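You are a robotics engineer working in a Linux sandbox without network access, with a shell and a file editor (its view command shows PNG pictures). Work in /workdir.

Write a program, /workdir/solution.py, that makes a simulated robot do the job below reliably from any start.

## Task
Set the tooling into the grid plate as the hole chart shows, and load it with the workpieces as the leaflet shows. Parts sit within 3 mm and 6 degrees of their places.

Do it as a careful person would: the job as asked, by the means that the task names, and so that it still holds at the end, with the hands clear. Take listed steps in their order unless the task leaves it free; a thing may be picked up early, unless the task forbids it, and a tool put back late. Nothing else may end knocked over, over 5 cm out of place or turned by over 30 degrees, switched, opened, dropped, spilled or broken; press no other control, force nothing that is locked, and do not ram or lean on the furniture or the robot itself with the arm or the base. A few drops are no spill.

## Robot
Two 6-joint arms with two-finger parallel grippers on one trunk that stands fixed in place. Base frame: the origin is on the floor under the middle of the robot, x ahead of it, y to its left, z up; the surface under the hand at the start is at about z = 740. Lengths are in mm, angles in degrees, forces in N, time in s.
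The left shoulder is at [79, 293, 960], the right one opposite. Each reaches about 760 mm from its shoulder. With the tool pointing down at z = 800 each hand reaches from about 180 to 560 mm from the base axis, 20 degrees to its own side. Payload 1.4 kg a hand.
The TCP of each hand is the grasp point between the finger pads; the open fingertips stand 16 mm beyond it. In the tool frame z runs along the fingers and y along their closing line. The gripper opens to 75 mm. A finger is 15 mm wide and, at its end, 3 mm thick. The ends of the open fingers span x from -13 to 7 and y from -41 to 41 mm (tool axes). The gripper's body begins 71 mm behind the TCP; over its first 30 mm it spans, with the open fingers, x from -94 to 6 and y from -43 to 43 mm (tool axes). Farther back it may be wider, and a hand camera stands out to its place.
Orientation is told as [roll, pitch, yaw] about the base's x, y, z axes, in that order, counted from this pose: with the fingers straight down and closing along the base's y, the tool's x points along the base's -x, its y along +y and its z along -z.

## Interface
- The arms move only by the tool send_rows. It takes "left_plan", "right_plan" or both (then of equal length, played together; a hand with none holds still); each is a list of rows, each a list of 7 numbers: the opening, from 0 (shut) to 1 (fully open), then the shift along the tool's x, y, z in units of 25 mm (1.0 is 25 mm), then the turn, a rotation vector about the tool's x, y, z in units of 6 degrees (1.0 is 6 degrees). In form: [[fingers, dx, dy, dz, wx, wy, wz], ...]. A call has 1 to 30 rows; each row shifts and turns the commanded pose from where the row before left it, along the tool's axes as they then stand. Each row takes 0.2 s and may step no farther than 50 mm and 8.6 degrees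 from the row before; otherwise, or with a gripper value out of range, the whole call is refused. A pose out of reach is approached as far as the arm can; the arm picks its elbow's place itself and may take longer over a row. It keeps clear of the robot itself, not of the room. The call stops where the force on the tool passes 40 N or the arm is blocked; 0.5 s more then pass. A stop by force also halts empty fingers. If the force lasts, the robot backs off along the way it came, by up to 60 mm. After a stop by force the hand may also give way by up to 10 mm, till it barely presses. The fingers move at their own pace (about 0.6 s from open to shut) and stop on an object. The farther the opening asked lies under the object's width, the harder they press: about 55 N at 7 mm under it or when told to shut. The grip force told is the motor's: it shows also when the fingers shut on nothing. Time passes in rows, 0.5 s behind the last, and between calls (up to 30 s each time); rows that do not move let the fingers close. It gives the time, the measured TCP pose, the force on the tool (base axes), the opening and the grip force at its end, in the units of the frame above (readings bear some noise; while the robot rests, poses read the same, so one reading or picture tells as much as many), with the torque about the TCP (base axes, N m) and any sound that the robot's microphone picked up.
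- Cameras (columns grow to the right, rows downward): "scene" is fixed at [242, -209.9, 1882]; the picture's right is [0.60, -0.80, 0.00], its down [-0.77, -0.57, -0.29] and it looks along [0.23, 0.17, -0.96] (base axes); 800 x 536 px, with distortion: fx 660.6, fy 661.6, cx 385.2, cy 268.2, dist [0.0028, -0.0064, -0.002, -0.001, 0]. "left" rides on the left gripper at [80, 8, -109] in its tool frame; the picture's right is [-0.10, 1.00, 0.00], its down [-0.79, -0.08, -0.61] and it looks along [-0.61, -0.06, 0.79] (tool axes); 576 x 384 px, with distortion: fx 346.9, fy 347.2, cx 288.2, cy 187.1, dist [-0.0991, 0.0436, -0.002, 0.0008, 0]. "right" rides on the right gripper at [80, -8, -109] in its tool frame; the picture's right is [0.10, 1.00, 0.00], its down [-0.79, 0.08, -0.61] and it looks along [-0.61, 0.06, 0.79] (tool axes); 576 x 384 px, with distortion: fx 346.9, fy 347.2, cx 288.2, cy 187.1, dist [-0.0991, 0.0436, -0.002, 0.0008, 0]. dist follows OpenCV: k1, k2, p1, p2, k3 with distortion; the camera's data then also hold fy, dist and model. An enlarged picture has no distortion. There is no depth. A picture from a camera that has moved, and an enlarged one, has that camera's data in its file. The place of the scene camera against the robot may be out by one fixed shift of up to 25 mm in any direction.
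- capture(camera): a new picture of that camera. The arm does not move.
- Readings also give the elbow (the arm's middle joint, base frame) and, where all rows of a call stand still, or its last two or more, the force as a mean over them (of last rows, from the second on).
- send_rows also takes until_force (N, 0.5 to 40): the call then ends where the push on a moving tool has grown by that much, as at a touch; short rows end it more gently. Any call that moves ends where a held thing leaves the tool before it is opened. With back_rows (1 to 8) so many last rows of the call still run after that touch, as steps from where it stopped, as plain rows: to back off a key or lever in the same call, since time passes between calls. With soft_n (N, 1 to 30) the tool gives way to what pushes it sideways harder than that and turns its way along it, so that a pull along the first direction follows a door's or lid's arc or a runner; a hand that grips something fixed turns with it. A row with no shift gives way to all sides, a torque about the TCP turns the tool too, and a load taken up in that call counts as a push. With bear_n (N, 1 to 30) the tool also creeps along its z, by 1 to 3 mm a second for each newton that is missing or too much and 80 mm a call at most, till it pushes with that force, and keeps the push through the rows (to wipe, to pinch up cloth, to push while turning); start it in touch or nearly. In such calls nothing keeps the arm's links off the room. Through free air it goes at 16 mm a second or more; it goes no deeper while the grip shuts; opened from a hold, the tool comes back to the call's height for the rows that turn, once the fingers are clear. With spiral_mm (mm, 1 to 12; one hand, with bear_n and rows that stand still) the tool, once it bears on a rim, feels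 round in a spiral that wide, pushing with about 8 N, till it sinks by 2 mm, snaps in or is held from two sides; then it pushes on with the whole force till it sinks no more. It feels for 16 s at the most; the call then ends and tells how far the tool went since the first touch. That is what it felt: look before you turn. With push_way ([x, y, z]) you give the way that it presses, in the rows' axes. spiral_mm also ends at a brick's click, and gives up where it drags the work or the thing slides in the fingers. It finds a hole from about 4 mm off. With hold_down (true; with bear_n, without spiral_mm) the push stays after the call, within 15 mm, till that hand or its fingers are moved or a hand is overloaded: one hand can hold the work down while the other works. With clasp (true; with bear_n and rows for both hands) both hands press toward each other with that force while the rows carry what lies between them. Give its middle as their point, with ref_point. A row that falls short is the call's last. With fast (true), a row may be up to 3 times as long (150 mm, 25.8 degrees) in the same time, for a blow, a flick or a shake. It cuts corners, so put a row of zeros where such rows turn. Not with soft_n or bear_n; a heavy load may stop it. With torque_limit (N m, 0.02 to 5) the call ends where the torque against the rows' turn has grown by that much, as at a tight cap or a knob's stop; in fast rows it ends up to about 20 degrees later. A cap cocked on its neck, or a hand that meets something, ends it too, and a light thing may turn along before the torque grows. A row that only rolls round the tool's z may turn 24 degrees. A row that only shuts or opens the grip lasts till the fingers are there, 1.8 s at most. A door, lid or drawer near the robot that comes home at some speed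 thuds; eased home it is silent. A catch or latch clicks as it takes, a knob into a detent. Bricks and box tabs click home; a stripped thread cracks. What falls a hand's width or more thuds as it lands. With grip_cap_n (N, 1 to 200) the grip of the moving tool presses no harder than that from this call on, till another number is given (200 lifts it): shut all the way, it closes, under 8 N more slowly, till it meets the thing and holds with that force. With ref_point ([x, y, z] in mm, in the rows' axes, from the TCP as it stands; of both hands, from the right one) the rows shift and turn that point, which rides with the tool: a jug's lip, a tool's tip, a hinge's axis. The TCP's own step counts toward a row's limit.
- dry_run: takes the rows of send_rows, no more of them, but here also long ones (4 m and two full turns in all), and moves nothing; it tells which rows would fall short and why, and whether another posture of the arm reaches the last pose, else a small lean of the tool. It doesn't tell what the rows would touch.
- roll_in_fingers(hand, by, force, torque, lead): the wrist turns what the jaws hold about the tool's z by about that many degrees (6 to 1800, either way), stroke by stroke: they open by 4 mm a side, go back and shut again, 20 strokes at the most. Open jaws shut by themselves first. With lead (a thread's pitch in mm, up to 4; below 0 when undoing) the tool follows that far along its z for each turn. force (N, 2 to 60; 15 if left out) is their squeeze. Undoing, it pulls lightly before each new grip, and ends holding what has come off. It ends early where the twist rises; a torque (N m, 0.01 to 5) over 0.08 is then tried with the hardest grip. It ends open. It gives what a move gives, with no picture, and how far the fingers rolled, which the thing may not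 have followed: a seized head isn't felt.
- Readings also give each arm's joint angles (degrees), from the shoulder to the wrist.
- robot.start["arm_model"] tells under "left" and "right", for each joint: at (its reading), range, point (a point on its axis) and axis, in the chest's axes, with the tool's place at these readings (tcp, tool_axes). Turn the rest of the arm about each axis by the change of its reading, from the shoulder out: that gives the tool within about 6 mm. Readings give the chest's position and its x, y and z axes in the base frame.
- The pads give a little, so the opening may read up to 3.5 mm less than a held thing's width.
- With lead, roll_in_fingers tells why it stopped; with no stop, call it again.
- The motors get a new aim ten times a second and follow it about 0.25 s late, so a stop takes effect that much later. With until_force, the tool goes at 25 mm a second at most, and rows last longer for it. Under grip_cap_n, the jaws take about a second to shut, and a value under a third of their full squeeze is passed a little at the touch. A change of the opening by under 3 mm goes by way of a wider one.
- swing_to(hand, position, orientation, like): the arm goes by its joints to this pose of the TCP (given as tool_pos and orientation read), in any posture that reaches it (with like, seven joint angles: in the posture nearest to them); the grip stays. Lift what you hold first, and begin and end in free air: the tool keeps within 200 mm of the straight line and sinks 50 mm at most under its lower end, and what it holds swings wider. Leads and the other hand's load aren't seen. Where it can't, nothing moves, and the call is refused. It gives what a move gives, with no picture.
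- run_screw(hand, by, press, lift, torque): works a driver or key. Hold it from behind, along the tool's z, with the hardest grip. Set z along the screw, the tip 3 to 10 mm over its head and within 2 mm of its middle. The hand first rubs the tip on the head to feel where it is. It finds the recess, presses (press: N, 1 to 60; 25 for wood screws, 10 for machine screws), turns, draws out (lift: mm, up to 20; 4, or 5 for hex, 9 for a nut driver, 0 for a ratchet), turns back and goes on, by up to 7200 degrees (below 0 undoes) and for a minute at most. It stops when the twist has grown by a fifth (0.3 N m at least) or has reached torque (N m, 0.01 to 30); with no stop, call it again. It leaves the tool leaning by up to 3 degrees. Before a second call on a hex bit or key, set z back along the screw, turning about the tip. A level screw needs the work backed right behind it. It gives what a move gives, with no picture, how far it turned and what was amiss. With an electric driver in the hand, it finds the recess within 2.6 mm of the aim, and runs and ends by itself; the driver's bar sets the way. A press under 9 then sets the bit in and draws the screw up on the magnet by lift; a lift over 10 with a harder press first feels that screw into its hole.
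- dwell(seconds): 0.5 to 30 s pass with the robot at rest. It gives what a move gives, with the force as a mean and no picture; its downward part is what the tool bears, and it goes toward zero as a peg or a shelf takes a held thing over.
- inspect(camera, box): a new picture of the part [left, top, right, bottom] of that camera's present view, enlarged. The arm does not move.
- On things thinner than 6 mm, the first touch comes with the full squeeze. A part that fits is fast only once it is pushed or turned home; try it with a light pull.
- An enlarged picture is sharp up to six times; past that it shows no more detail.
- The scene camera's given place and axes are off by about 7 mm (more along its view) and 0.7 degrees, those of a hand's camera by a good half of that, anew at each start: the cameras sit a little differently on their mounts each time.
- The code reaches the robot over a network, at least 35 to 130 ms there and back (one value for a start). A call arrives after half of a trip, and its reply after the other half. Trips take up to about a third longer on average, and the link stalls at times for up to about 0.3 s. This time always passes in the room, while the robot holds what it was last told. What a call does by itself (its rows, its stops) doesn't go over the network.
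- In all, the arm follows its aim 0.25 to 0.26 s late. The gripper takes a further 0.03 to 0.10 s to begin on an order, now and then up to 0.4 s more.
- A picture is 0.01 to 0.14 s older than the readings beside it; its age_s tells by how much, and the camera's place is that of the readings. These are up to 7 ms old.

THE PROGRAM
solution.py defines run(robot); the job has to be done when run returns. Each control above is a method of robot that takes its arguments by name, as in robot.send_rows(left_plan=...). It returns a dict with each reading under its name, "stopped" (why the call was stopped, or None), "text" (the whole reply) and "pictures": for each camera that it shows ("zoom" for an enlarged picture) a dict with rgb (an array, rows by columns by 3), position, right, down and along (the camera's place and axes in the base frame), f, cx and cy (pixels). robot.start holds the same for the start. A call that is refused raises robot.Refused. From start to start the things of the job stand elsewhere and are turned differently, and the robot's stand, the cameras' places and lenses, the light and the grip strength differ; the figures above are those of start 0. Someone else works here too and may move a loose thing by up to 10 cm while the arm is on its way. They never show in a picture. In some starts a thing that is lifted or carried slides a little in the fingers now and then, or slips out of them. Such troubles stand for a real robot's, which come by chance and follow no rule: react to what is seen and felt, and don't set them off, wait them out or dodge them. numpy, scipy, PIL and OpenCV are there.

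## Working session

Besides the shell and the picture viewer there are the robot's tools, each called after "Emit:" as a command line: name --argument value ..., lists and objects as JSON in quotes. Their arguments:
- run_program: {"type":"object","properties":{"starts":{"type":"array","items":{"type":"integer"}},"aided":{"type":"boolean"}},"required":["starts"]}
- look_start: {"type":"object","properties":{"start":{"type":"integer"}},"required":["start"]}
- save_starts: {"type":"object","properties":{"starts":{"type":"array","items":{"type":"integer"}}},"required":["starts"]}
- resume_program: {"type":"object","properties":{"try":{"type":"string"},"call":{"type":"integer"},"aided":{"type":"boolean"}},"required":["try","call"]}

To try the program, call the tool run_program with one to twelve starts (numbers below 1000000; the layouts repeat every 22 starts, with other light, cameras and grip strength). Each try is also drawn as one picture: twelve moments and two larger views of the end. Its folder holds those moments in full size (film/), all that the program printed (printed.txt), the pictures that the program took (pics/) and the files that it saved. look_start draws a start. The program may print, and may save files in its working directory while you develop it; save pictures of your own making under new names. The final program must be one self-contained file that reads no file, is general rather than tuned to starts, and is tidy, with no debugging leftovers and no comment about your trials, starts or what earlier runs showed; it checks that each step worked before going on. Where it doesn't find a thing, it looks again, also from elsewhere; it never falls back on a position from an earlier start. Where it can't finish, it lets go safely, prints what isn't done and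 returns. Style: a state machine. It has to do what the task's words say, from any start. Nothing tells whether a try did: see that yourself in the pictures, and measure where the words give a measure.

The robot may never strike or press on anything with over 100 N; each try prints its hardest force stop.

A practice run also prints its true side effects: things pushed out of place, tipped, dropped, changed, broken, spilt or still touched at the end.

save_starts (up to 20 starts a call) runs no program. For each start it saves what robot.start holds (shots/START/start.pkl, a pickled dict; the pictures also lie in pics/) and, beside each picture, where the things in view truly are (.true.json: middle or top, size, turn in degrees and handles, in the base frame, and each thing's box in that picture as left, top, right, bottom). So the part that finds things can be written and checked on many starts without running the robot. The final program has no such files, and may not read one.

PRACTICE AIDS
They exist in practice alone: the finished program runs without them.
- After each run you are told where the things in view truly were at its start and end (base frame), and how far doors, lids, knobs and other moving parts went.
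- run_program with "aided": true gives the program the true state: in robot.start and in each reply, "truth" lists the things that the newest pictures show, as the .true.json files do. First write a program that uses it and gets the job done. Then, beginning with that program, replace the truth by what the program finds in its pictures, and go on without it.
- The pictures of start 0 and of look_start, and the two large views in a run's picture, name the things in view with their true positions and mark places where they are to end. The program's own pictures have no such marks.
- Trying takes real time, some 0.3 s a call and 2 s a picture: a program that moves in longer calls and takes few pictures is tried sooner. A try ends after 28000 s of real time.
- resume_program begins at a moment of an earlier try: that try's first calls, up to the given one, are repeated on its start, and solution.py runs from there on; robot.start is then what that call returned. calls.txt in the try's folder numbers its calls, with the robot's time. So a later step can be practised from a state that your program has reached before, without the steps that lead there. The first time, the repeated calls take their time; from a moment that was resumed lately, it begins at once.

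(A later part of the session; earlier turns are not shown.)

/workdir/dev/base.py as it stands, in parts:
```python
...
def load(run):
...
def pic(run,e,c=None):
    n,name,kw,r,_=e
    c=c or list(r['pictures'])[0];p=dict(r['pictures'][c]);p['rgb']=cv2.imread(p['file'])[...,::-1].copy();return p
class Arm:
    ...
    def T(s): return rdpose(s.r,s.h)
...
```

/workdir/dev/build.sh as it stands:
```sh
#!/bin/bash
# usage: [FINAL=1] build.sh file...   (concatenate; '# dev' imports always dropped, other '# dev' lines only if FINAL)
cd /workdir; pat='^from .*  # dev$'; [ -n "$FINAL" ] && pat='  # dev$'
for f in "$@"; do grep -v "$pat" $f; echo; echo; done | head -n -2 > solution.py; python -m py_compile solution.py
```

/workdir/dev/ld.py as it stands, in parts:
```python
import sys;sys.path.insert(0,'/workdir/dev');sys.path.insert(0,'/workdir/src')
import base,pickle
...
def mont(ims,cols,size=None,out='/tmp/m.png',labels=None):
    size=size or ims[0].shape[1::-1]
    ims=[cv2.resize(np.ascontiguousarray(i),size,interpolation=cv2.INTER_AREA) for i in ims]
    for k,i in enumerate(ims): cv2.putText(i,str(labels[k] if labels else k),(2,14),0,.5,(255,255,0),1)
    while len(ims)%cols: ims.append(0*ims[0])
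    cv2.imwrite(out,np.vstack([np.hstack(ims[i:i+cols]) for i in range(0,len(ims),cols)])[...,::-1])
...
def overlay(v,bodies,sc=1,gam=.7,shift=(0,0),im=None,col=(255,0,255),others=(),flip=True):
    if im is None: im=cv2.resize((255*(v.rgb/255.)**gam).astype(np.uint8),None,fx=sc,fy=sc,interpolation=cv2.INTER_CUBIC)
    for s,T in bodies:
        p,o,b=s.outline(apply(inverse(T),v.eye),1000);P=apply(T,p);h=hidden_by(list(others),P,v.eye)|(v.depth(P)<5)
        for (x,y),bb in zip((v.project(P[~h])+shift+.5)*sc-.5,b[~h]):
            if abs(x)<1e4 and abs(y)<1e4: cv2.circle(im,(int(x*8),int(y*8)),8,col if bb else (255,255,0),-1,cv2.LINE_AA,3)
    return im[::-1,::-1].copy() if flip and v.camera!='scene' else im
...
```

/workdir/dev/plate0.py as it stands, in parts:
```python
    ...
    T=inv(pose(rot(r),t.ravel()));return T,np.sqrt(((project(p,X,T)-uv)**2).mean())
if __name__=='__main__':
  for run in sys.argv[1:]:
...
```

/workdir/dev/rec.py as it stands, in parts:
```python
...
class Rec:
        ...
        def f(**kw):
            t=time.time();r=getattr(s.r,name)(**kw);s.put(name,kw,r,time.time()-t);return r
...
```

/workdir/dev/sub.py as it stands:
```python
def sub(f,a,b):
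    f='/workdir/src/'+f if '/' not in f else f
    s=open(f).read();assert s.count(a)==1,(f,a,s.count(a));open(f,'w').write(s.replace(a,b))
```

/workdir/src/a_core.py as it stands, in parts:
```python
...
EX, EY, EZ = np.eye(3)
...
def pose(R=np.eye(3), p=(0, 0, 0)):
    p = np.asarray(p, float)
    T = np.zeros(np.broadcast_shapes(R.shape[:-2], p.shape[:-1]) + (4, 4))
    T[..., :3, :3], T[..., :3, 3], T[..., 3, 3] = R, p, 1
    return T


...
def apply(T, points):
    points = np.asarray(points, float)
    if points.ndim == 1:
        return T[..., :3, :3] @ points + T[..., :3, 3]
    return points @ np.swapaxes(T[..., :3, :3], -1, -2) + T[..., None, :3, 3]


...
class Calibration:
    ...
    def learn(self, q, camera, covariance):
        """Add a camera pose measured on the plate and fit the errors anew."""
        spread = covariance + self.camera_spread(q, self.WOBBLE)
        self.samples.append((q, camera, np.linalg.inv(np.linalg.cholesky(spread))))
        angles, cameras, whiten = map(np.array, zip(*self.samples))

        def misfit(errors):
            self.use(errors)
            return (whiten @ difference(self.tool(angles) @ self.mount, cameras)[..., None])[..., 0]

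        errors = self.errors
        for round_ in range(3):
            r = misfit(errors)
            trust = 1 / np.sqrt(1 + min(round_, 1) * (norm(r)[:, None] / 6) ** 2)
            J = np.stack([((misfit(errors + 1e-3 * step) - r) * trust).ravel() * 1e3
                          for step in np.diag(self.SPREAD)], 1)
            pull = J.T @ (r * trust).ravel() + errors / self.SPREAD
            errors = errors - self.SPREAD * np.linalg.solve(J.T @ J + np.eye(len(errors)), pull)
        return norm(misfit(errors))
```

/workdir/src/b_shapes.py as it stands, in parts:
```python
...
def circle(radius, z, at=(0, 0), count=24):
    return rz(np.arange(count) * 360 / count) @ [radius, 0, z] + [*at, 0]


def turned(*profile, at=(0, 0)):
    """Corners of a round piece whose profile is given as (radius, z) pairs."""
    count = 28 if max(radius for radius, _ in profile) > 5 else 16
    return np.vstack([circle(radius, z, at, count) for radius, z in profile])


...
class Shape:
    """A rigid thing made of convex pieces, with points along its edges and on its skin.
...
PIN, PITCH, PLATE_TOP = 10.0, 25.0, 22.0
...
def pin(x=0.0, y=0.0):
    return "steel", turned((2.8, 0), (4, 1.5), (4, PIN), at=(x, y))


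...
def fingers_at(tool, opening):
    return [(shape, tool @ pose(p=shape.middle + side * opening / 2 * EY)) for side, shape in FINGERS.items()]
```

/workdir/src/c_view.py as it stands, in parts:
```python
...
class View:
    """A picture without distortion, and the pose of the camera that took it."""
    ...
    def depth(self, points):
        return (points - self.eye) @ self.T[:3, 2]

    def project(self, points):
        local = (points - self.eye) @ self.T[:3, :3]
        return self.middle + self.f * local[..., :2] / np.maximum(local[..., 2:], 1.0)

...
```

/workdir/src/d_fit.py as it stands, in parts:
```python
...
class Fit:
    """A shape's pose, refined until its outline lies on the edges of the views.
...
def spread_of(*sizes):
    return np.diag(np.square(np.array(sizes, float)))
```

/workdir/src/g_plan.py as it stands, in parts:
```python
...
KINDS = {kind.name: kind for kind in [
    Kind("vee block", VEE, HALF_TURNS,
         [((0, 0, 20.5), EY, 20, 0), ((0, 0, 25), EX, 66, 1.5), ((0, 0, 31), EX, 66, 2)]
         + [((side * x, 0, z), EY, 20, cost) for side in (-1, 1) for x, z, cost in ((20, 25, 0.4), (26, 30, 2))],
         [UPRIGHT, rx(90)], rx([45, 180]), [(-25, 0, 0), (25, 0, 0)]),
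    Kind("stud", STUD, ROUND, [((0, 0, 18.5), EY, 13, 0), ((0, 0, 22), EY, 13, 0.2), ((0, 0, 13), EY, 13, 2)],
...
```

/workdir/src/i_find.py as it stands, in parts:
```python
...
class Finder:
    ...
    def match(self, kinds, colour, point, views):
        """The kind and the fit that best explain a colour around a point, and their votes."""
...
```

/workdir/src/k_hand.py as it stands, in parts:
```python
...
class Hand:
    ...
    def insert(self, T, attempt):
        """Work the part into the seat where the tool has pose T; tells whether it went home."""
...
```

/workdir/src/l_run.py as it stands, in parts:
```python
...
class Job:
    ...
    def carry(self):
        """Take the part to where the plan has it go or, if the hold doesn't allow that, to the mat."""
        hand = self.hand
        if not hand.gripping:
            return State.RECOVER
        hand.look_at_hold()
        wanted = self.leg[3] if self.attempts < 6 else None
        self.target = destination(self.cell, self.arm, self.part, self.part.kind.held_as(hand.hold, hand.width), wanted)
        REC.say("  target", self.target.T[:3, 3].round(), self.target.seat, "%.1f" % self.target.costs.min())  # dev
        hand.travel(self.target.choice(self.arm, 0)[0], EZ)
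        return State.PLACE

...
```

```bash
cd /workdir && sed -i 's/State.PLACE/State.PUT/' src/l_run.py && dev/build.sh src/*.py dev/rec.py; grep -v found runs/018_start10/log.txt | cut -c1-230; grep -v found runs/018_start12/log.txt | tail -17| cut -c1-330
```

```text
FIND_PLATE call 0 t=0 cpu=1 mem=93 
CALIBRATE call 3 t=6 cpu=1 mem=104 
calibrated 12 12
calibrated 12 12
SURVEY call 52 t=94 cpu=8 mem=116 
CHOOSE call 155 t=187 cpu=33 mem=219 
EXAMINE call 155 t=187 cpu=33 mem=219 vee block at A5-A7
  measure vee block 0.83/0.43 [-59.4  468.69  16.51] [ 0.71 -0.73  0.61] tilt 0 2
PLAN call 159 t=212 cpu=34 mem=219 vee block at A5-A7
  plan 1.7 [('left', array([ 50., 100.,  30.]), array([ 20.,  44.,  11., -57., -49., -88.]), array([-38.,  61., -23., -81.,  26.,  29.]))]
PICK call 159 t=212 cpu=34 mem=219 vee block at A5-A7
  settle [1.19 1.95 1.66] load 0.0 +0.3
  sight 0.80 [ 0.91  0.73 -1.27]
  align 1.28
  glide [-1.46 -0.69 -0.69] [-0.08  0.31 -0.25] [0.4 0.5 0.4]
  opening 19.8 of 20
  glide [2.93 0.25 3.25] [ 0.32 -0.88 -0.25] [ 1.7  1.2 -3.3]
CARRY call 167 t=228 cpu=34 mem=219 vee block at A5-A7
  hold 0.78 (first 0.78) [ 1.55 -0.3   0.29 -0.17  2.05  0.11] opening 19.8
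  target [ 50. 100.  30.] True 0.6
calibrated 12 12
SURVEY call 52 t=101 cpu=7 mem=115 
CHOOSE call 158 t=191 cpu=32 mem=221 
EXAMINE call 158 t=191 cpu=32 mem=221 vee block at A5-A7
  measure vee block 0.83/0.33 [ 72.13 471.78  18.17] [-0.42  0.5   0.93] tilt 0 2
PLAN call 162 t=216 cpu=33 mem=221 vee block at A5-A7
  plan 11.3 [('left', array([-180.,  405.,   18.]), array([ 22.,  59., -18., -80.,  10.,  10.]), array([  39.,   21.,   54., -108.,  -25.,  -32.])), ('left', array([ 50., 100.,  30.]), array([ 23.,  28.,  35., -72.,  28.,  64.]), array([-15.,  54., -15., -66.,   7.,  13.]))]
PICK call 162 t=216 cpu=37 mem=221 vee block at A5-A7
  settle [-0.07  1.31 -1.36] load 0.0 +0.4
  sight 0.80 [-0.6   1.13 -0.58]
  align -0.11
  glide [-0.54  0.57  0.44] [ 0.01 -0.03 -0.  ] [0.6 1.2 1.6]
  opening 65.6 of 66
  glide [-2.45 -0.26  1.01] [-0.24  0.32 -0.2 ] [ 6.9  2.9 -3.5]
CARRY call 170 t=235 cpu=37 mem=221 vee block at A5-A7
  hold 0.77 (first 0.76) [ 0.83  0.46 -0.41 -0.15  0.3   0.11] opening 65.6
  target [-180.  405.   18.] False 0.4
```

Emit:
run_program --starts '[10,12,5,1]' --aided true

```text
start 10: the program ran to its end; ended at 1155 s after 751 calls; force stops 0; side effects: none; picture: runs/019_start10/film.png
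truly, at the start (base frame, mm): vee block middle [470.0, 338.0, 758.0], turned 21.0 degrees; vee block middle [667.0, 15.0, 758.0], turned -172.0 degrees; stepped shaft middle [330.0, -358.0, 752.0], turned -146.0 degrees; support stud middle [335.0, 60.0, 756.0], turned 112.0 degrees; support stud middle [401.0, -35.0, 756.0], turned 174.0 degrees; support stud middle [627.0, 3.0, 756.0], turned -11.0 degrees; support stud middle [417.0, 298.0, 756.0], turned -64.0 degrees; blank nameplate middle [530.0, -442.0, 761.0], turned -90.0 degrees; ring mandrel middle [653.0, 232.0, 757.0], turned -132.0 degrees; brass bearing ring middle [405.0, -485.0, 747.0], turned 148.0 degrees; ring mandrel middle [297.0, -113.0, 757.0], turned 82.0 degrees; black bearing ring middle [379.0, -85.0, 747.0], turned -37.0 degrees; knob nest middle [250.0, 43.0, 752.0], turned -81.0 degrees; green knob middle [655.0, -369.0, 750.0], turned 49.0 degrees; blue knob middle [588.0, -529.0, 750.0], turned 53.0 degrees; orange knob middle [653.0, -561.0, 750.0], turned 143.0 degrees
truly, at the end (base frame, mm): vee block middle [580.0, -30.0, 770.0], turned 90.0 degrees; vee block middle [580.0, -105.0, 770.0], turned 90.0 degrees; stepped shaft middle [580.0, -69.0, 785.0], turned 90.0 degrees; support stud middle [505.0, -105.0, 768.0], turned 90.0 degrees; support stud middle [505.0, -30.0, 768.0], turned 167.0 degrees; support stud middle [480.0, -105.0, 768.0], turned -11.0 degrees; support stud middle [480.0, -30.0, 768.0], turned -96.0 degrees; blank nameplate middle [492.0, -68.0, 779.0], turned 90.0 degrees; ring mandrel middle [555.0, -155.0, 769.0], turned -150.0 degrees; brass bearing ring middle [554.0, -155.0, 781.0], turned -171.0 degrees; ring mandrel middle [580.0, -230.0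, 769.0], turned 22.0 degrees; black bearing ring middle [579.0, -230.0, 781.0], turned -51.0 degrees; knob nest middle [480.0, -193.0, 764.0], turned -90.0 degrees; green knob middle [480.0, -158.0, 779.0], turned 75.0 degrees; blue knob middle [480.0, -193.0, 779.0], turned 159.0 degrees; orange knob middle [481.0, -227.0, 779.0], turned 172.0 degrees
All parts are in place.

start 12: the program ran to its end; ended at 1235 s after 779 calls; force stops 0; side effects: none; picture: runs/019_start12/film.png
truly, at the start (base frame, mm): vee block middle [660.0, 343.0, 758.0], turned 153.0 degrees; vee block middle [602.0, 540.0, 758.0], turned 36.0 degrees; stepped shaft middle [481.0, -364.0, 752.0], turned -12.0 degrees; support stud middle [305.0, 345.0, 756.0], turned -58.0 degrees; support stud middle [652.0, 163.0, 756.0], turned 169.0 degrees; support stud middle [507.0, 495.0, 756.0], turned -42.0 degrees; support stud middle [444.0, 202.0, 756.0], turned 87.0 degrees; blank nameplate middle [555.0, -223.0, 761.0], turned -83.0 degrees; ring mandrel middle [528.0, 554.0, 757.0], turned -45.0 degrees; brass bearing ring middle [654.0, -222.0, 759.0], turned 156.0 degrees; ring mandrel middle [375.0, 202.0, 757.0], turned 167.0 degrees; black bearing ring middle [459.0, -70.0, 758.0], turned -2.0 degrees; knob nest middle [353.0, 72.0, 752.0], turned 58.0 degrees; green knob middle [372.0, -79.0, 750.0], turned 131.0 degrees; blue knob middle [632.0, -168.0, 762.0], turned -139.0 degrees; orange knob middle [401.0, -193.0, 750.0], turned -10.0 degrees
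truly, at the end (base frame, mm): vee block middle [580.0, 95.0, 770.0], turned 90.0 degrees; vee block middle [580.0, 170.0, 770.0], turned -90.0 degrees; stepped shaft middle [580.0, 132.0, 785.0], turned 90.0 degrees; support stud middle [505.0, 170.0, 768.0], turned 23.0 degrees; support stud middle [480.0, 170.0, 768.0], turned 170.0 degrees; support stud middle [480.0, 95.0, 768.0], turned -26.0 degrees; support stud middle [505.0, 95.0, 768.0], turned -20.0 degrees; blank nameplate middle [492.0, 132.0, 779.0], turned -91.0 degrees; ring mandrel middle [555.0, 45.0, 769.0], turned -105.0 degrees; brass bearing ring middle [555.0, 44.0, 781.0], turned 175.0 degrees; ring mandrel middle [580.0, -30.0, 769.0], turned 135.0 degrees; black bearing ring middle [579.0, -30.0, 781.0], turned -63.0 degrees; knob nest middle [480.0, 7.0, 764.0], turned 90.0 degrees; green knob middle [479.0, 42.0, 779.0], turned 146.0 degrees; blue knob middle [480.0, 7.0, 779.0], turned -118.0 degrees; orange knob middle [479.0, -28.0, 779.0], turned -96.0 degrees
All parts are in place.

start 5: the program ran to its end; ended at 1059 s after 685 calls; force stops 0; side effects: none; picture: runs/019_start5/film.png
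truly, at the start (base frame, mm): vee block middle [331.0, 230.0, 758.0], turned 70.0 degrees; vee block middle [345.0, 467.0, 758.0], turned 95.0 degrees; stepped shaft middle [546.0, -406.0, 752.0], turned 161.0 degrees; support stud middle [680.0, 251.0, 756.0], turned 58.0 degrees; support stud middle [646.0, 506.0, 756.0], turned 42.0 degrees; support stud middle [667.0, 375.0, 756.0], turned 72.0 degrees; support stud middle [364.0, 378.0, 756.0], turned 74.0 degrees; blank nameplate middle [530.0, -242.0, 761.0], turned -90.0 degrees; ring mandrel middle [628.0, 212.0, 757.0], turned -62.0 degrees; brass bearing ring middle [654.0, -208.0, 747.0], turned -176.0 degrees; ring mandrel middle [318.0, 283.0, 757.0], turned -85.0 degrees; black bearing ring middle [379.0, -63.0, 747.0], turned -86.0 degrees; knob nest middle [482.0, 294.0, 759.0], turned -90.0 degrees; green knob middle [376.0, 11.0, 750.0], turned -76.0 degrees; blue knob middle [432.0, -114.0, 762.0], turned 53.0 degrees; orange knob middle [382.0, -297.0, 750.0], turned 52.0 degrees
truly, at the end (base frame, mm): vee block middle [580.0, 95.0, 770.0], turned 90.0 degrees; vee block middle [580.0, 170.0, 770.0], turned 90.0 degrees; stepped shaft middle [580.0, 131.0, 785.0], turned -90.0 degrees; support stud middle [480.0, 170.0, 768.0], turned 54.0 degrees; support stud middle [480.0, 95.0, 768.0], turned -12.0 degrees; support stud middle [505.0, 95.0, 768.0], turned 52.0 degrees; support stud middle [505.0, 170.0, 768.0], turned -53.0 degrees; blank nameplate middle [492.0, 133.0, 779.0], turned -91.0 degrees; ring mandrel middle [555.0, 45.0, 769.0], turned -67.0 degrees; brass bearing ring middle [555.0, 45.0, 781.0], turned -153.0 degrees; ring mandrel middle [580.0, -30.0, 769.0], turned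 -134.0 degrees; black bearing ring middle [580.0, -31.0, 781.0], turned -103.0 degrees; knob nest middle [480.0, 7.0, 764.0], turned -90.0 degrees; green knob middle [479.0, 42.0, 779.0], turned 84.0 degrees; blue knob middle [479.0, 7.0, 779.0], turned -108.0 degrees; orange knob middle [480.0, -28.0, 779.0], turned -37.0 degrees
All parts are in place.

start 1: the program ran to its end; ended at 4727 s after 3325 calls; force stops 0; side effects: none; picture: runs/019_start1/film.png
truly, at the start (base frame, mm): vee block middle [649.0, 290.0, 758.0], turned 29.0 degrees; vee block middle [339.0, 238.0, 758.0], turned 58.0 degrees; stepped shaft middle [319.0, -324.0, 752.0], turned 124.0 degrees; support stud middle [359.0, -50.0, 756.0], turned 11.0 degrees; support stud middle [668.0, 149.0, 746.0], turned 89.0 degrees; support stud middle [494.0, 306.0, 756.0], turned 60.0 degrees; support stud middle [654.0, 6.0, 756.0], turned 157.0 degrees; blank nameplate middle [530.0, -442.0, 761.0], turned -90.0 degrees; ring mandrel middle [650.0, -40.0, 757.0], turned -29.0 degrees; brass bearing ring middle [412.0, -539.0, 747.0], turned 175.0 degrees; ring mandrel middle [351.0, -208.0, 757.0], turned -102.0 degrees; black bearing ring middle [636.0, -536.0, 747.0], turned -35.0 degrees; knob nest middle [391.0, 140.0, 755.0], turned 28.0 degrees; green knob middle [606.0, -330.0, 762.0], turned 114.0 degrees; blue knob middle [481.0, -267.0, 750.0], turned 29.0 degrees; orange knob middle [357.0, -124.0, 750.0], turned -59.0 degrees
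truly, at the end (base frame, mm): vee block middle [580.0, -105.0, 770.0], turned 90.0 degrees; vee block middle [580.0, -30.0, 770.0], turned 90.0 degrees; stepped shaft middle [580.0, -69.0, 785.0], turned -90.0 degrees; support stud middle [505.0, -30.0, 768.0], turned -7.0 degrees; support stud middle [480.0, -105.0, 768.0], turned 53.0 degrees; support stud middle [505.0, -105.0, 768.0], turned 13.0 degrees; support stud middle [480.0, -30.0, 768.0], turned 151.0 degrees; blank nameplate middle [492.0, -69.0, 779.0], turned 90.0 degrees; ring mandrel middle [555.0, -155.0, 769.0], turned -24.0 degrees; brass bearing ring middle [555.0, -155.0, 781.0], turned 68.0 degrees; ring mandrel middle [580.0, -230.0, 769.0], turned 131.0 degrees; black bearing ring middle [580.0, -230.0, 781.0], turned -2.0 degrees; knob nest middle [480.0, -193.0, 764.0], turned 90.0 degrees; green knob middle [479.0, -158.0, 779.0], turned 135.0 degrees; blue knob middle [479.0, -193.0, 779.0], turned -61.0 degrees; orange knob middle [479.0, -228.0, 779.0], turned -7.0 degrees
All parts are in place.
```

```bash
cd /workdir && mkdir -p bak && cp -r src bak/src019
cat > dev/sumlog.py <<'E'
import sys,re,glob
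for run in sorted(sum((glob.glob('runs/'+a+'*' if '_' not in a else 'runs/'+a) for a in sys.argv[1:]),[])):
    out=[];cur='';last=''
    for l in open(run+'/log.txt'):
        w=l.split()
        if re.match(r'[A-Z_]+ call',l):
            last=l
            if w[0]=='CHOOSE': out.append(cur);cur=''
            elif w[0]=='EXAMINE' and not cur: cur=(w[6][:3] if w[7]=='at' else w[6][:2]+w[7][0])+'@'+w[2]+':E'
            else: cur+={'EXAMINE':'E','PLAN':'','PICK':'p','CARRY':'c','PUT':'u','VERIFY':'v','SEARCH':'[S]','SURVEY':'[SV]','RECOVER':'[R]','FINAL_CHECK':'[F]'}.get(w[0],'')
    out.append(cur);print(run[5:],*last.split()[:1],*last.split()[3:6],' '.join(o for o in out if not o.endswith(':Epcuv')))
E
python dev/sumlog.py 019
```

```text
019_start1 FINISH t=4721 cpu=269 mem=261 [SV] stu@312:EpcuEpcuv blk@618:EpcuvEpcuvEpcuvEpcuvEpcuvEpcuvEpcuvEpcucuvEpcucuvEpcuvEpcuvEpcuvEpcuvEpcuvEpcuvEpcuvEpcuvEpcuvEpcuvEpcuvEpcuvEpcuvEpcuvEpcuvEpcuvEpcuvEpcuvEpcuvEpcuvEpcuvEpcuvEpcuvEpcuvEpcuvEpcuvEpcuvEpcuvEpcuvEpcuvEpcuvEpcuvEpcuvEpcuvEpcuvEpcuvEpcuvEpcuvEpcuvEpcuvEpcuvEpcuvEpcuvEpcuvEpE ork@2318:EpcuvEpcuvEpcuvEpcuvEpcuvEpcuvEpcuvEpcuvEpcuvEpcuvEpcuvEpcuvEpcuvEpcuvEpcuvEpcuvEpcuvEpcuvEpcuvEpcuvEpcuvEpcuvEpcuvEpcuvEpcuvEpcuvEpcuvEpcuvEpcuvEpcuvEpcuvEpcuvEpcuv [F]
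019_start10 FINISH t=1148 cpu=92 mem=218 [SV] veb@184:EpE[S] [F] blr@731:E [F]
019_start12 FINISH t=1228 cpu=104 mem=258 [SV] veb@155:EpcuEpcuv stu@271:Epc[R][S] stu@377:EpcuE[S] [F]
019_start5 FINISH t=1052 cpu=74 mem=223 [SV] sha@422:EpcuvE grk@548:EpcuvEpcuv [F]
```

View /workdir/runs/019_start10/film.png

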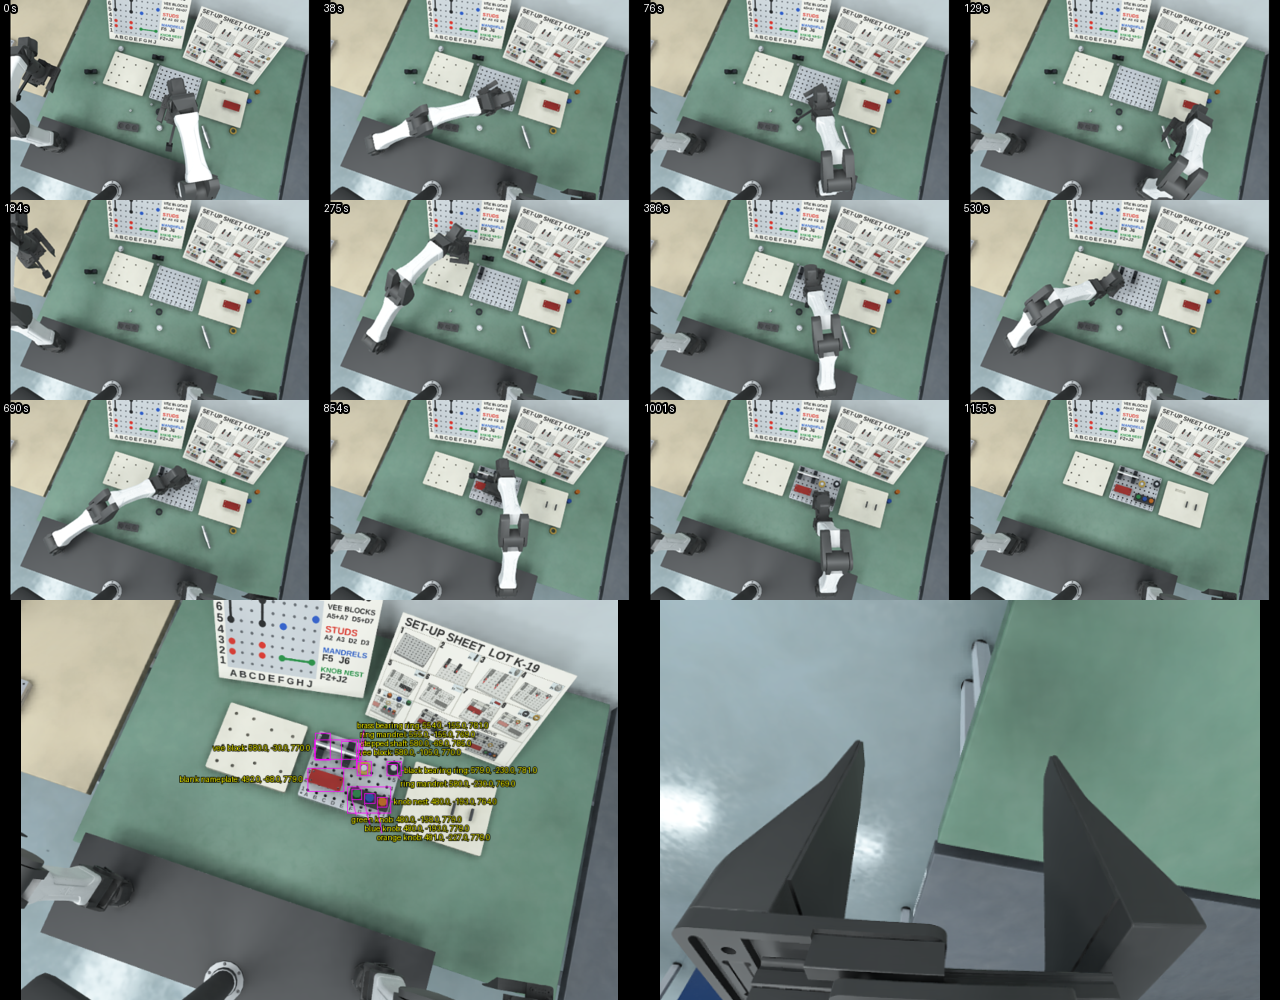

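```bash
cd /workdir && grep -h "shown" runs/019_start{10,5}/log.txt | cut -c8-100 | awk 'NR<=25 || /knob|shaft/'; grep -E "measure.*knob |shown.*knob at" runs/019_start1/log.txt | sed -n 1,14p; grep -h INSERT runs/019_start{10,5,12}/log.txt | awk '{print $2,$3,$4,$5,$6}' | sed 's/\[.*//' | sort | tr '\n' ';'
```

```text
 vee block at A5-A7 0.85 [ 1.32 -0.48  1.09 -0.1   0.19 -0.1 ]
 vee block at D5-D7 0.82 [ 1.8  -0.27  0.55 -0.09  0.    0.27]
 stud at A3 0.67 [-0.94 -0.41  0.85 -0.21 -0.09 -0.14]
 stud at D3 0.66 [-0.4   0.07  0.37 -0.16 -0.08 -0.06]
 stud at A2 0.71 [-0.51 -0.45  1.23  0.16 -0.12 -0.23]
 stud at D2 0.75 [-0.01 -1.17  1.32 -0.02  0.05 -0.1 ]
 mandrel at J6 0.70 [-0.04 -0.48  0.55 -0.05  0.09  0.06]
 mandrel at F5 0.71 [-0.1  -1.67  1.52 -0.07 -0.09  0.08]
 knob nest at F2-J2 0.82 [-0.77  1.17 -0.31 -0.16  0.06 -0.05]
 shaft at A6-D6 0.75 [-0.21 -1.31  1.15  0.92  0.15  0.18]
 nameplate at A2-D3 0.81 [ 0.17 -1.08  0.1   0.09  0.09  0.19]
 black ring at J6 0.76 [ 0.94  0.07  0.43  0.2   0.68 -0.72]
 brass ring at F5 0.81 [ 0.4  -0.27 -0.3  -0.36  0.81 -1.06]
 green knob at F2-J2 0.65 [ 1.2  -0.27  1.53 -0.08  1.44 -0.06]
 blue knob at F2-J2 0.67 [ 1.1   0.49  1.33 -0.08  1.2  -0.03]
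 orange knob at F2-J2 0.64 [ 1.    0.02  1.52 -0.02  0.94 -0.02]
 shaft at A6-D6 0.71 [-0.62  0.31  0.93 -0.19  1.93  0.06]
 nameplate at A2-D3 0.81 [-0.43  0.49 -0.31 -0.05  0.36  0.56]
 black ring at J6 0.77 [ 2.56 -0.81 -2.23  0.33  0.57 -0.83]
 brass ring at F5 0.82 [ 0.04  1.09 -1.57 -0.22  0.88 -0.22]
 green knob at F2-J2 0.67 [ 0.03 -0.14  2.7  -0.22  0.18  0.22]
 blue knob at F2-J2 0.67 [-0.1   0.17  2.79 -0.64 -1.02  0.05]
 orange knob at F2-J2 0.70 [ 0.78  0.25  2.38 -1.68 -1.17 -0.28]
 shaft at A6-D6 0.69 [ 0.35 -1.9   0.43 -0.48 -1.22 -0.34]
 nameplate at A2-D3 0.80 [ 0.46 -0.56 -0.46 -0.13  0.33  0.36]
 green knob at F2-J2 0.68 [-0.32 -0.14  2.43  0.02  1.1  -0.59]
 blue knob at F2-J2 0.66 [ 0.09  0.09  2.04  0.7   0.5  -0.29]
 orange knob at F2-J2 0.71 [ 0.61  0.51  1.67  0.65  1.4  -0.16]
 knob nest at F2-J2 0.82 [ 0.27 -1.44  0.54  0.08 -0.15 -0.45]
 shaft at A6-D6 0.71 [-0.18 -2.85  1.71 -0.15  0.1  -0.32]
 green knob at F2-J2 0.71 [ 0.45  0.87  2.84  1.66 -1.83  0.38]
 green knob at F2-J2 0.73 [-1.12 -1.19  2.11 -2.06  1.25  0.25]
 blue knob at F2-J2 0.81 [-0.75 -0.13  2.43  2.75  1.38 -0.23]
 orange knob at F2-J2 0.81 [-0.06 -0.48  2.18  2.78  1.   -0.59]
 shaft at A6-D6 0.72 [ 0.63 -2.15  0.08  0.08 -1.46 -0.35]
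 green knob at F2-J2 0.72 [-0.77 -0.57  2.01 -0.06 -0.54 -0.48]
 blue knob at F2-J2 0.70 [-0.67 -0.56  2.27  0.07 -0.37  0.59]
 orange knob at F2-J2 0.74 [ 0.27 -0.58  1.54  0.49  0.19  0.15]
  measure knob nest 0.82/0.38 [-137.77  271.33   14.5 ] [0.58 1.03 0.18] tilt 6 2
  measure green knob 0.68/0.70 [  77.22 -200.58   24.17] [ 0.57 -0.19  2.41] tilt 1 2
  shown green knob at F2-J2 0.57 [-0.34 -1.23  1.75  0.21  1.7   0.14]
  measure blue knob 0.65/0.67 [ -49.39 -137.81   11.66] [-0.18 -0.3   1.85] tilt 1 2
  shown blue knob at F2-J2 0.73 [-1.31 -2.33  3.11 -2.17  0.71  0.28]
  measure blue knob 0.59/0.59 [-53.23 -63.76  42.4 ] [-3.23 -1.26  4.4 ] tilt 1 2
  shown blue knob at F2-J2 0.70 [-1.83 -2.56  3.41 -2.33  2.47  0.05]
  measure blue knob 0.59/0.62 [-53.24 -64.97  42.32] [-3.24 -2.47  4.32] tilt 1 2
  shown blue knob at F2-J2 0.68 [-1.35 -1.88  2.65 -1.86  2.14 -0.43]
  measure blue knob 0.59/0.60 [-52.81 -64.22  41.92] [-2.81 -1.72  3.92] tilt 1 2
  shown blue knob at F2-J2 0.70 [-1.3  -2.44  2.79 -2.65  2.54  0.07]
  measure blue knob 0.58/0.61 [-52.58 -64.21  41.93] [-2.58 -1.71  3.93] tilt 1 2
  shown blue knob at F2-J2 0.74 [-1.41 -1.9   3.26 -2.33  1.43 -0.04]
  measure blue knob 0.60/0.63 [-52.35 -64.21  41.93] [-2.35 -1.71  3.93] tilt 1 2
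black ring 0 rise -0.8;black ring 0 rise -2.8;black ring 0 rise 0.0;blue knob 0 rise -1.1;blue knob 0 rise 0.0;blue knob 0 rise 0.2;brass ring 0 rise -1.0;brass ring 0 rise -1.7;brass ring 0 rise -2.6;green knob 0 rise -0.5;green knob 0 rise -0.7;green knob 0 rise 0.3;green knob 0 rise 0.3;knob nest 0 rise -0.9;knob nest 0 rise -1.0;knob nest 0 rise -1.0;mandrel 0 rise -0.2 ;mandrel 0 rise -0.4 ;mandrel 0 rise -0.8 ;mandrel 0 rise -1.2 ;mandrel 0 rise -1.6 ;mandrel 0 rise -2.6 ;nameplate 0 rise -2.0 ;nameplate 0 rise -2.1 ;nameplate 0 rise -2.2 ;orange knob 0 rise -0.1;orange knob 0 rise -0.6;orange knob 0 rise 1.0;shaft 0 rise -1.0 ;shaft 0 rise -1.9 ;shaft 0 rise -3.1 ;stud 0 rise -0.1 ;stud 0 rise -0.2 ;stud 0 rise -0.6 ;stud 0 rise -1.2 ;stud 0 rise -1.2 ;stud 0 rise -1.5 ;stud 0 rise -1.8 ;stud 0 rise 0.0 ;stud 0 rise 0.1 ;stud 0 rise 0.2 ;stud 0 rise 0.4 ;stud 0 rise 0.6 ;vee block 0 rise -0.3;vee block 0 rise -0.3;vee block 0 rise -0.9;vee block 0 rise -1.1;vee block 0 rise 0.5;vee block 0 rise 1.0;
```

```bash
cd /workdir && cat > dev/v.py <<'E'
"""v.py run tag kindsubstr [from] [count] : montage of the views behind notes"""
import sys;sys.path.insert(0,'/workdir/dev')
from ld import *
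from j_job import *
def events(run):
    L=base.load(run);V=[];last=None;world=None
    for e in L:
        if e[1]=='inspect': last=e
        if e[1]=='note':
            n=e[2]
            if 'view' in n: V.append((last,n))
            elif n.get('tag')=='world': world=n
            elif n.get('tag') in('measured','held','shown'): yield e[0],n,V[len(V)-n.get('views',1):],world
def mk(run,x):
    last,n=x;v=View(base.pic(run,last),last[2]['camera'],n['view']);v.note=n;v.n=last[0];v.truth=last[3].get('truth')
    if n.get('tool') is not None: v.own_hand=fingers_at(n['tool'],n['op']+.6)
    return v
def crop(v,shape,T,size=300,pad=1.25,draw=True):
    c=v.project(T[:3,3]);r=shape.radius*pad*v.f/v.depth(T[:3,3]);s=size/2/r
    w=copy.copy(v);w.rgb=cv2.warpAffine(v.rgb,np.array([[s,0,size/2-s*c[0]],[0,s,size/2-s*c[1]]]),(size,size),flags=cv2.INTER_CUBIC);w.f=v.f*s;w.middle=(v.middle-c)*s+size/2
    return overlay(w,[(shape,T)] if draw else [])
if __name__=='__main__':
    ims=[];lab=[];draw='-n' not in sys.argv
    for a in sys.argv[1:]:
        if a=='-n': continue
        r,tag,k,*rest=a.split(':');frm,cnt=[int(x) for x in rest]+[0,99][len(rest):];run='runs/'+r.replace('_','_start')
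        for n,note,V,_ in events(run):
            if n>=frm and note['tag'].startswith(tag) and k in note['k']+'$' and cnt>0:
                cnt-=1
                for x in V[:3]: v=mk(run,x);ims.append(crop(v,KINDS[note['k']].shape,note['T'],draw=draw));lab.append('%s %d'%(note['tag'][0],v.n))
    mont(ims[:24],6 if len(ims)>12 else 4,(240,240) if len(ims)>12 else None,labels=lab)
E
python dev/v.py -n '019_1::knob$:0:9' '019_5::knob$:0:5'
```

```text
(no output)
```

View /tmp/m.png

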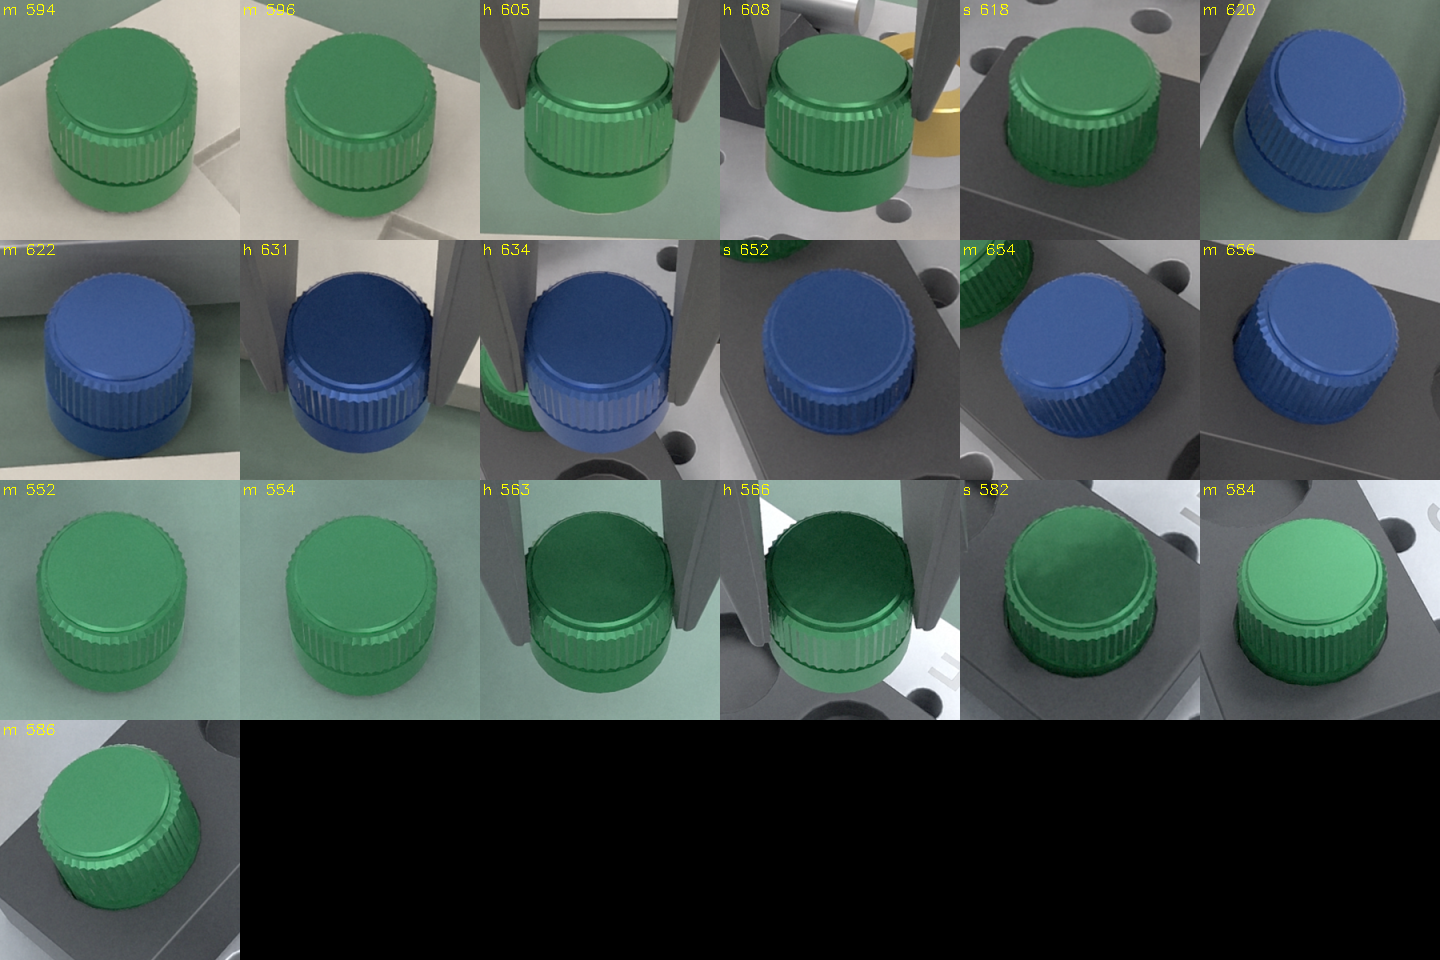

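```bash
cd /workdir && cat > /tmp/k1.py <<'E'
import sys;sys.path.insert(0,'/workdir/dev')
from v import *
import collections
D=collections.defaultdict(list)
for st in (10,12,5):
    run='runs/019_start%d'%st
    for n,note,V,w in events(run):
        if note['tag']=='measured':
            k=KINDS[note['k']];b=apply(note['T'],k.shape.corners)[:,2].min()
            D[k.name.split()[-1]].append(round(note['T'][2,3]-(k.shape.half[2] if k.name!='shaft' else 12),1))
for k in D: print(k,*D[k])
run='runs/019_start1';ims=[]
for n,note,V,w in events(run):
    if n in(605,596,622):
        vs=[mk(run,x) for x in V];T=note['T'];sh=KINDS[note['k']].shape
        if n!=605:
            T=pose(p=[*T[:2,3],22 if n==596 else 10]);f=Fit(sh,T,spread_of(3,3,.01,.01,.01,.01),vs);T=f.T
            v=vs[0];v.middle=v.middle+f.shifts[v]/f.edges[0].grain
        ims.append(crop(vs[0],sh,T,480,1.05))
    if n>630:break
mont(ims,3)
E
python /tmp/k1.py
```

```text
block -0.3 0.4 3.7 -0.2 0.2 -0.3 -0.0 -1.4 -1.1
stud 1.0 1.1 1.0 1.9 1.0 1.6 1.2 2.1 8.2 -9.9 -8.7 1.4 2.8 2.0 2.2
mandrel 1.0 1.0 0.5 1.1 1.0 1.6
nest -0.8 -1.2 6.5
shaft -0.6 0.7 -1.3 34.2
nameplate 19.4 19.7 19.1
ring -1.2 -0.7 33.1 9.8 11.0 -0.6 -0.4
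knob 1.4 0.1 1.9 1.5 12.9 1.2 2.9 32.1 12.5 1.2
```

View /tmp/m.png

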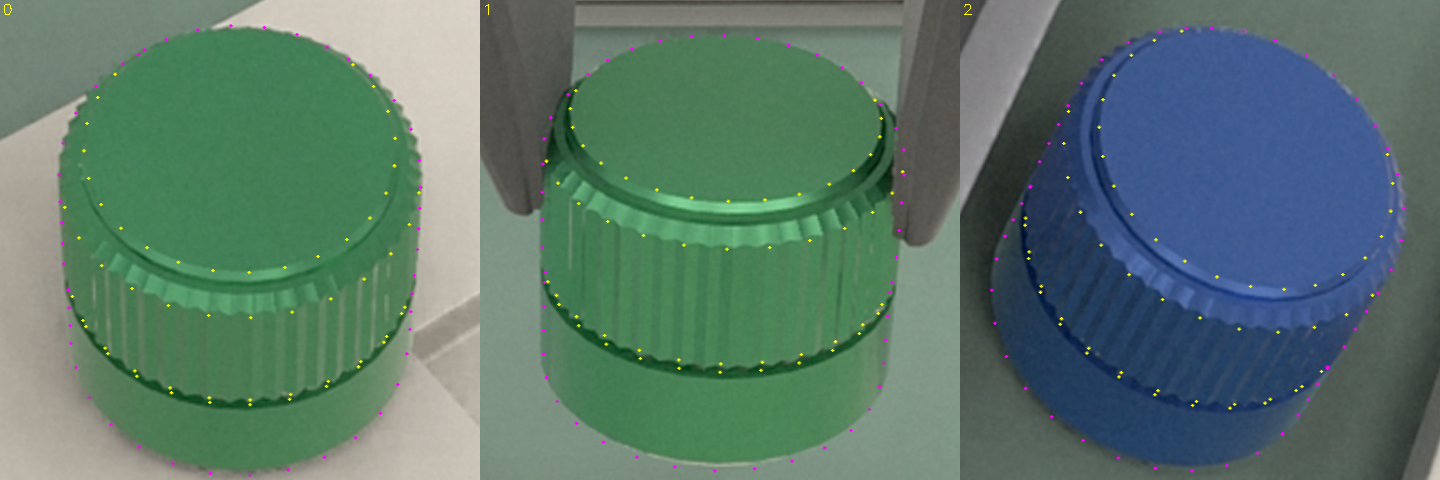

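```bash
cd /workdir && cat > dev/lg.sh <<'E'
#!/bin/bash
# lg.sh 019_12 from to [grep -v pattern]
awk -v a=$2 -v b=$3 '/^[A-Z_]+ call/{n=$3} n>=a&&n<=b' /workdir/runs/${1/_/_start}/log.txt | grep -Ev "${4:-^zzz}" | sed -E 's/ cpu=[0-9]+ mem=[0-9]+//;s/array//g;s/\., */ /g;s/\.\]/]/g;s/ +/ /g;s/\[ /[/g' | cut -c1-260
E
chmod +x dev/lg.sh; dev/lg.sh 019_12 280 300 'glide|align|settle'; echo ...; dev/lg.sh 019_12 377 440 'align|settle'
```

```text
CARRY call 283 t=420 stud at D3
 hold 0.73 (first 0.72) [-0.56 0.46 0.39 -0.09 0.19 0.13] opening 11.5
 target [-25. 25. 28] True 0.1
STOP self.cell.go(self.arm, q[fine][0], self.part, (self.part.kind.shape, self.hold))
 ~~~~~~~~~~~~^^^^^^^^^^^^^^^^^^^^^^^^^^^^^^^^^^^^^^^^^^^^^^^^^^^^^^^^^^^^^^^^^^^^
 File "solution.py", line 1168, in go
 arm.move(*waypoints, speed=25.0 if load else 40.0)
 ~~~~~~~~^^^^^^^^^^^^^^^^^^^^^^^^^^^^^^^^^^^^^^^^^^
 File "solution.py", line 745, in move
 self.play(self.steps(waypoints, speed) + [waypoints[-1]])
 ~~~~~~~~~^^^^^^^^^^^^^^^^^^^^^^^^^^^^^^^^^^^^^^^^^^^^^^^^
 File "solution.py", line 731, in play
 raise Stopped(reply["stopped"] or "out of reach")
<run_path>.Stopped: stopped in row 14 (left hand): the held thing left the tool; the commanded pose is now the measured one

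RECOVER call 285 t=424 stud at D3
SEARCH call 290 t=430 stud at D3
 found stud [36. 268. 25] 0.72
...
CHOOSE call 377 t=543 stud at A2
EXAMINE call 377 t=543 stud at D2
 measure stud 0.79/0.47 [36.89 268.23 24.7 ] [0.5 0.16 -0.2 ] tilt 90 2
PLAN call 381 t=549 stud at D2
 plan 10.2 [('left', ([-280 30 6]), ([7 57 -23 -48 -18 -47]), ([-41 19 51 -85 -19 -46])), ('left', ([-50 25 28]), ([-60 59 -5 -20 16 -26]), ([-29 36 38 -125 11 9]))]
PICK call 381 t=549 stud at D2
 sight 0.79 [0.14 -0.89 0.01]
 glide [-0.48 -0.06 0.43] [-0.07 0.1 0.11] [2.5 0.9 -0.2]
 opening 11.5 of 13
 glide [1.27 -1.39 1.79] [-0.08 -0.43 -0.45] [0.1 -0.6 -2. ]
CARRY call 389 t=576 stud at D2
 hold 0.80 (first 0.80) [0.27 0.59 -0.18 -0.17 0.21 -0.47] opening 11.5
 target [-280. 30. 6] False 0.5
PUT call 392 t=582 stud at D2
 hold 0.78 (first 0.76) [-0.15 -0. 0.18 0.01 -0.25 -0.13] opening 11.5
 glide [-6.71 0.91 0.76] [0.67 0.9 -0.08] [-1.4 1.5 9.5]
 glide [0.11 -0.65 0.68] [-0.09 -0.11 -0. ] [-0.5 -0.4 -3.2]
EXAMINE call 398 t=592 stud at D2
 measure stud 0.23/0.36 [-284.2 34. 6.64] [-4.2 4. 0.14] tilt 88 2
SEARCH call 402 t=597 stud at D2
 found stud [-285. 36. 6] 0.64
CHOOSE call 425 t=627 stud at D2
EXAMINE call 425 t=627 stud at D2
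 measure stud 0.75/0.48 [-286.36 35.6 7.79] [-1.06 -0.21 1.83] tilt 90 2
PLAN call 429 t=634 stud at D2
 plan 3.0 [('left', ([-50 25 28]), ([-61 58 -2 -21 16 -26]), ([-29 36 38 -125 11 9]))]
PICK call 429 t=634 stud at D2
 sight 0.69 [-0.24 -0.4 -0.11]
 glide [-0.32 0.4 -0.04] [0.06 0.11 0.14] [0. 0.5 1.1]
 opening 11.5 of 13
 glide [-1.7 -0.31 1.18] [-0.29 -0.01 -0.22] [1.9 -1.4 -1.3]
CARRY call 437 t=648 stud at D2
 hold 0.68 (first 0.68) [-1.24 0.48 0.28 -0.23 0.57 0.3 ] opening 11.5
 target [-50. 25. 28] True 0.5
PUT call 440 t=655 stud at D2
 hold 0.71 (first 0.67) [-0.12 0. 0.25 0.02 0.24 -0.13] opening 11.5
 approach cost -1.6 way -1, reverse -1.1
 sight 0.85 [0.16 0.74 -0.44]
 glide [0.24 0.06 -0.25] [-0.2 0.08 0.12] [-2.1 1.1 3.7]
 glide [-4.57 -0.13 -5.94] [0.19 0.88 0.08] [-3.2 1.9 2.8]
 glide [-2.44 -0.89 -1.03] [-0.46 -0.03 -0.23] [6.5 -2.8 -1.4]
 glide [-1.22 -0.6 -0.64] [-0.02 0.02 -0.58] [-1.5 0.2 6.5]
 INSERT stud 0 rise -0.6 [-29. 36. 39. -127. 11. 8]
 glide [1.24 -0.35 -0.79] [-0. -0. -0] [0.4 -0.4 -1.5]
```

```bash
cd /workdir && python - <<'E'
import sys;sys.path.insert(0,'dev')
from sub import sub
sub('b_shapes.py','circle(radius, z, at, count) for radius, z in profile','circle(radius / np.cos(np.pi / count), z, at, count) for radius, z in profile')
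E
cat > dev/dims.py <<'E'
import sys;sys.path.insert(0,'/workdir/dev')
from v import *
import glob
def P(a,b,c=PIN): return "steel",turned((a,0),(4,b),(4,c))
M={'stud':(lambda r,zb,zt,rt,zs,rc:Shape([("steel",turned((r,zb),(r,zt))),pin(),("steel",turned((rt,zt),(rt,zs),(rc,33)))],spacing=1.5),[6.5,10,26,2,30,.8]),
'mandrel':(lambda r,zb,zt,r2,z2,r3:Shape([("steel",turned((r,zb),(r,zt))),pin(),("steel",turned((r2,zt),(r2,z2),(r3,34)))]),[15,10,21.8,10,32.1,8.2]),
'knob':(lambda r0,z0,r1,z1,z2,r3:Shape([('blue',turned((r0,0),(r0,z0))),('blue',turned((r1,z1),(r1,z2),(r3,20)))]),[11.8,8,12,8.8,17.6,10.3])}
for name in sys.argv[1:]:
    make,p=M[name];p=np.array(p,float);EXS=[]
    for run in sorted(glob.glob('runs/019*')):
        for n,note,V,w in events(run):
            T=note['T'];b=T[2,3]-KINDS[note['k']].shape.half[2]
            if note['tag']=='measured' and note['k'].endswith(name) and T[2,2]>.99 and (abs(b)<4 or abs(b-13)<3):
                EXS.append((pose(p=T[:3,3]+EZ*((12 if b>6 else 0)-.5-b)),[mk(run,x) for x in V]))
    EXS=EXS[:12];S=spread_of(3,3,.01,.05,.05,.05)
    EXS=[(Fit(make(*p),T,S,V).T,V) for T,V in EXS]
    def score(p):
        s=make(*p);return np.mean([Fit(s,T,S,V,reaches=(2.5,1.2,1)).support for T,V in EXS])
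    best=score(p);print(name,len(EXS),best)
    for step in(.3,.2,.1,.1):
        for i in range(len(p)):
            for sg in(1,-1):
                q=p.copy();q[i]+=sg*step;v=score(q)
                if v>best: best,p=v,q;break
    s=make(*p);print(p,best,np.array([Fit(s,T,spread_of(4,4,4,8,8,8),V).T[2,3]-T[2,3] for T,V in EXS]))
E
export OMP_NUM_THREADS=1; python dev/dims.py stud mandrel & python dev/dims.py knob; wait
```

```text
knob 12 0.6417783453433152
[11.8  7.5 12.   8.8 17.9 10.2] 0.7046887646638419 [ 1.11  0.38  0.17  0.57  0.31  0.36 -0.63 -0.12  0.1   0.78 -0.5  -0.54]
stud 12 0.7086231128909551
[ 6.5  9.9 25.5  2.  29.6  0.8] 0.7627338401948158 [0.55 0.96 1.82 0.67 0.67 0.65 1.48 0.56 1.22 0.94 1.82 1.09]
mandrel 8 0.7697074260616694
[14.9  9.8 21.3 10.  32.1  8.2] 0.8129605674837395 [1.09 2.08 1.17 1.14 0.61 1.29 0.75 1.55]
```

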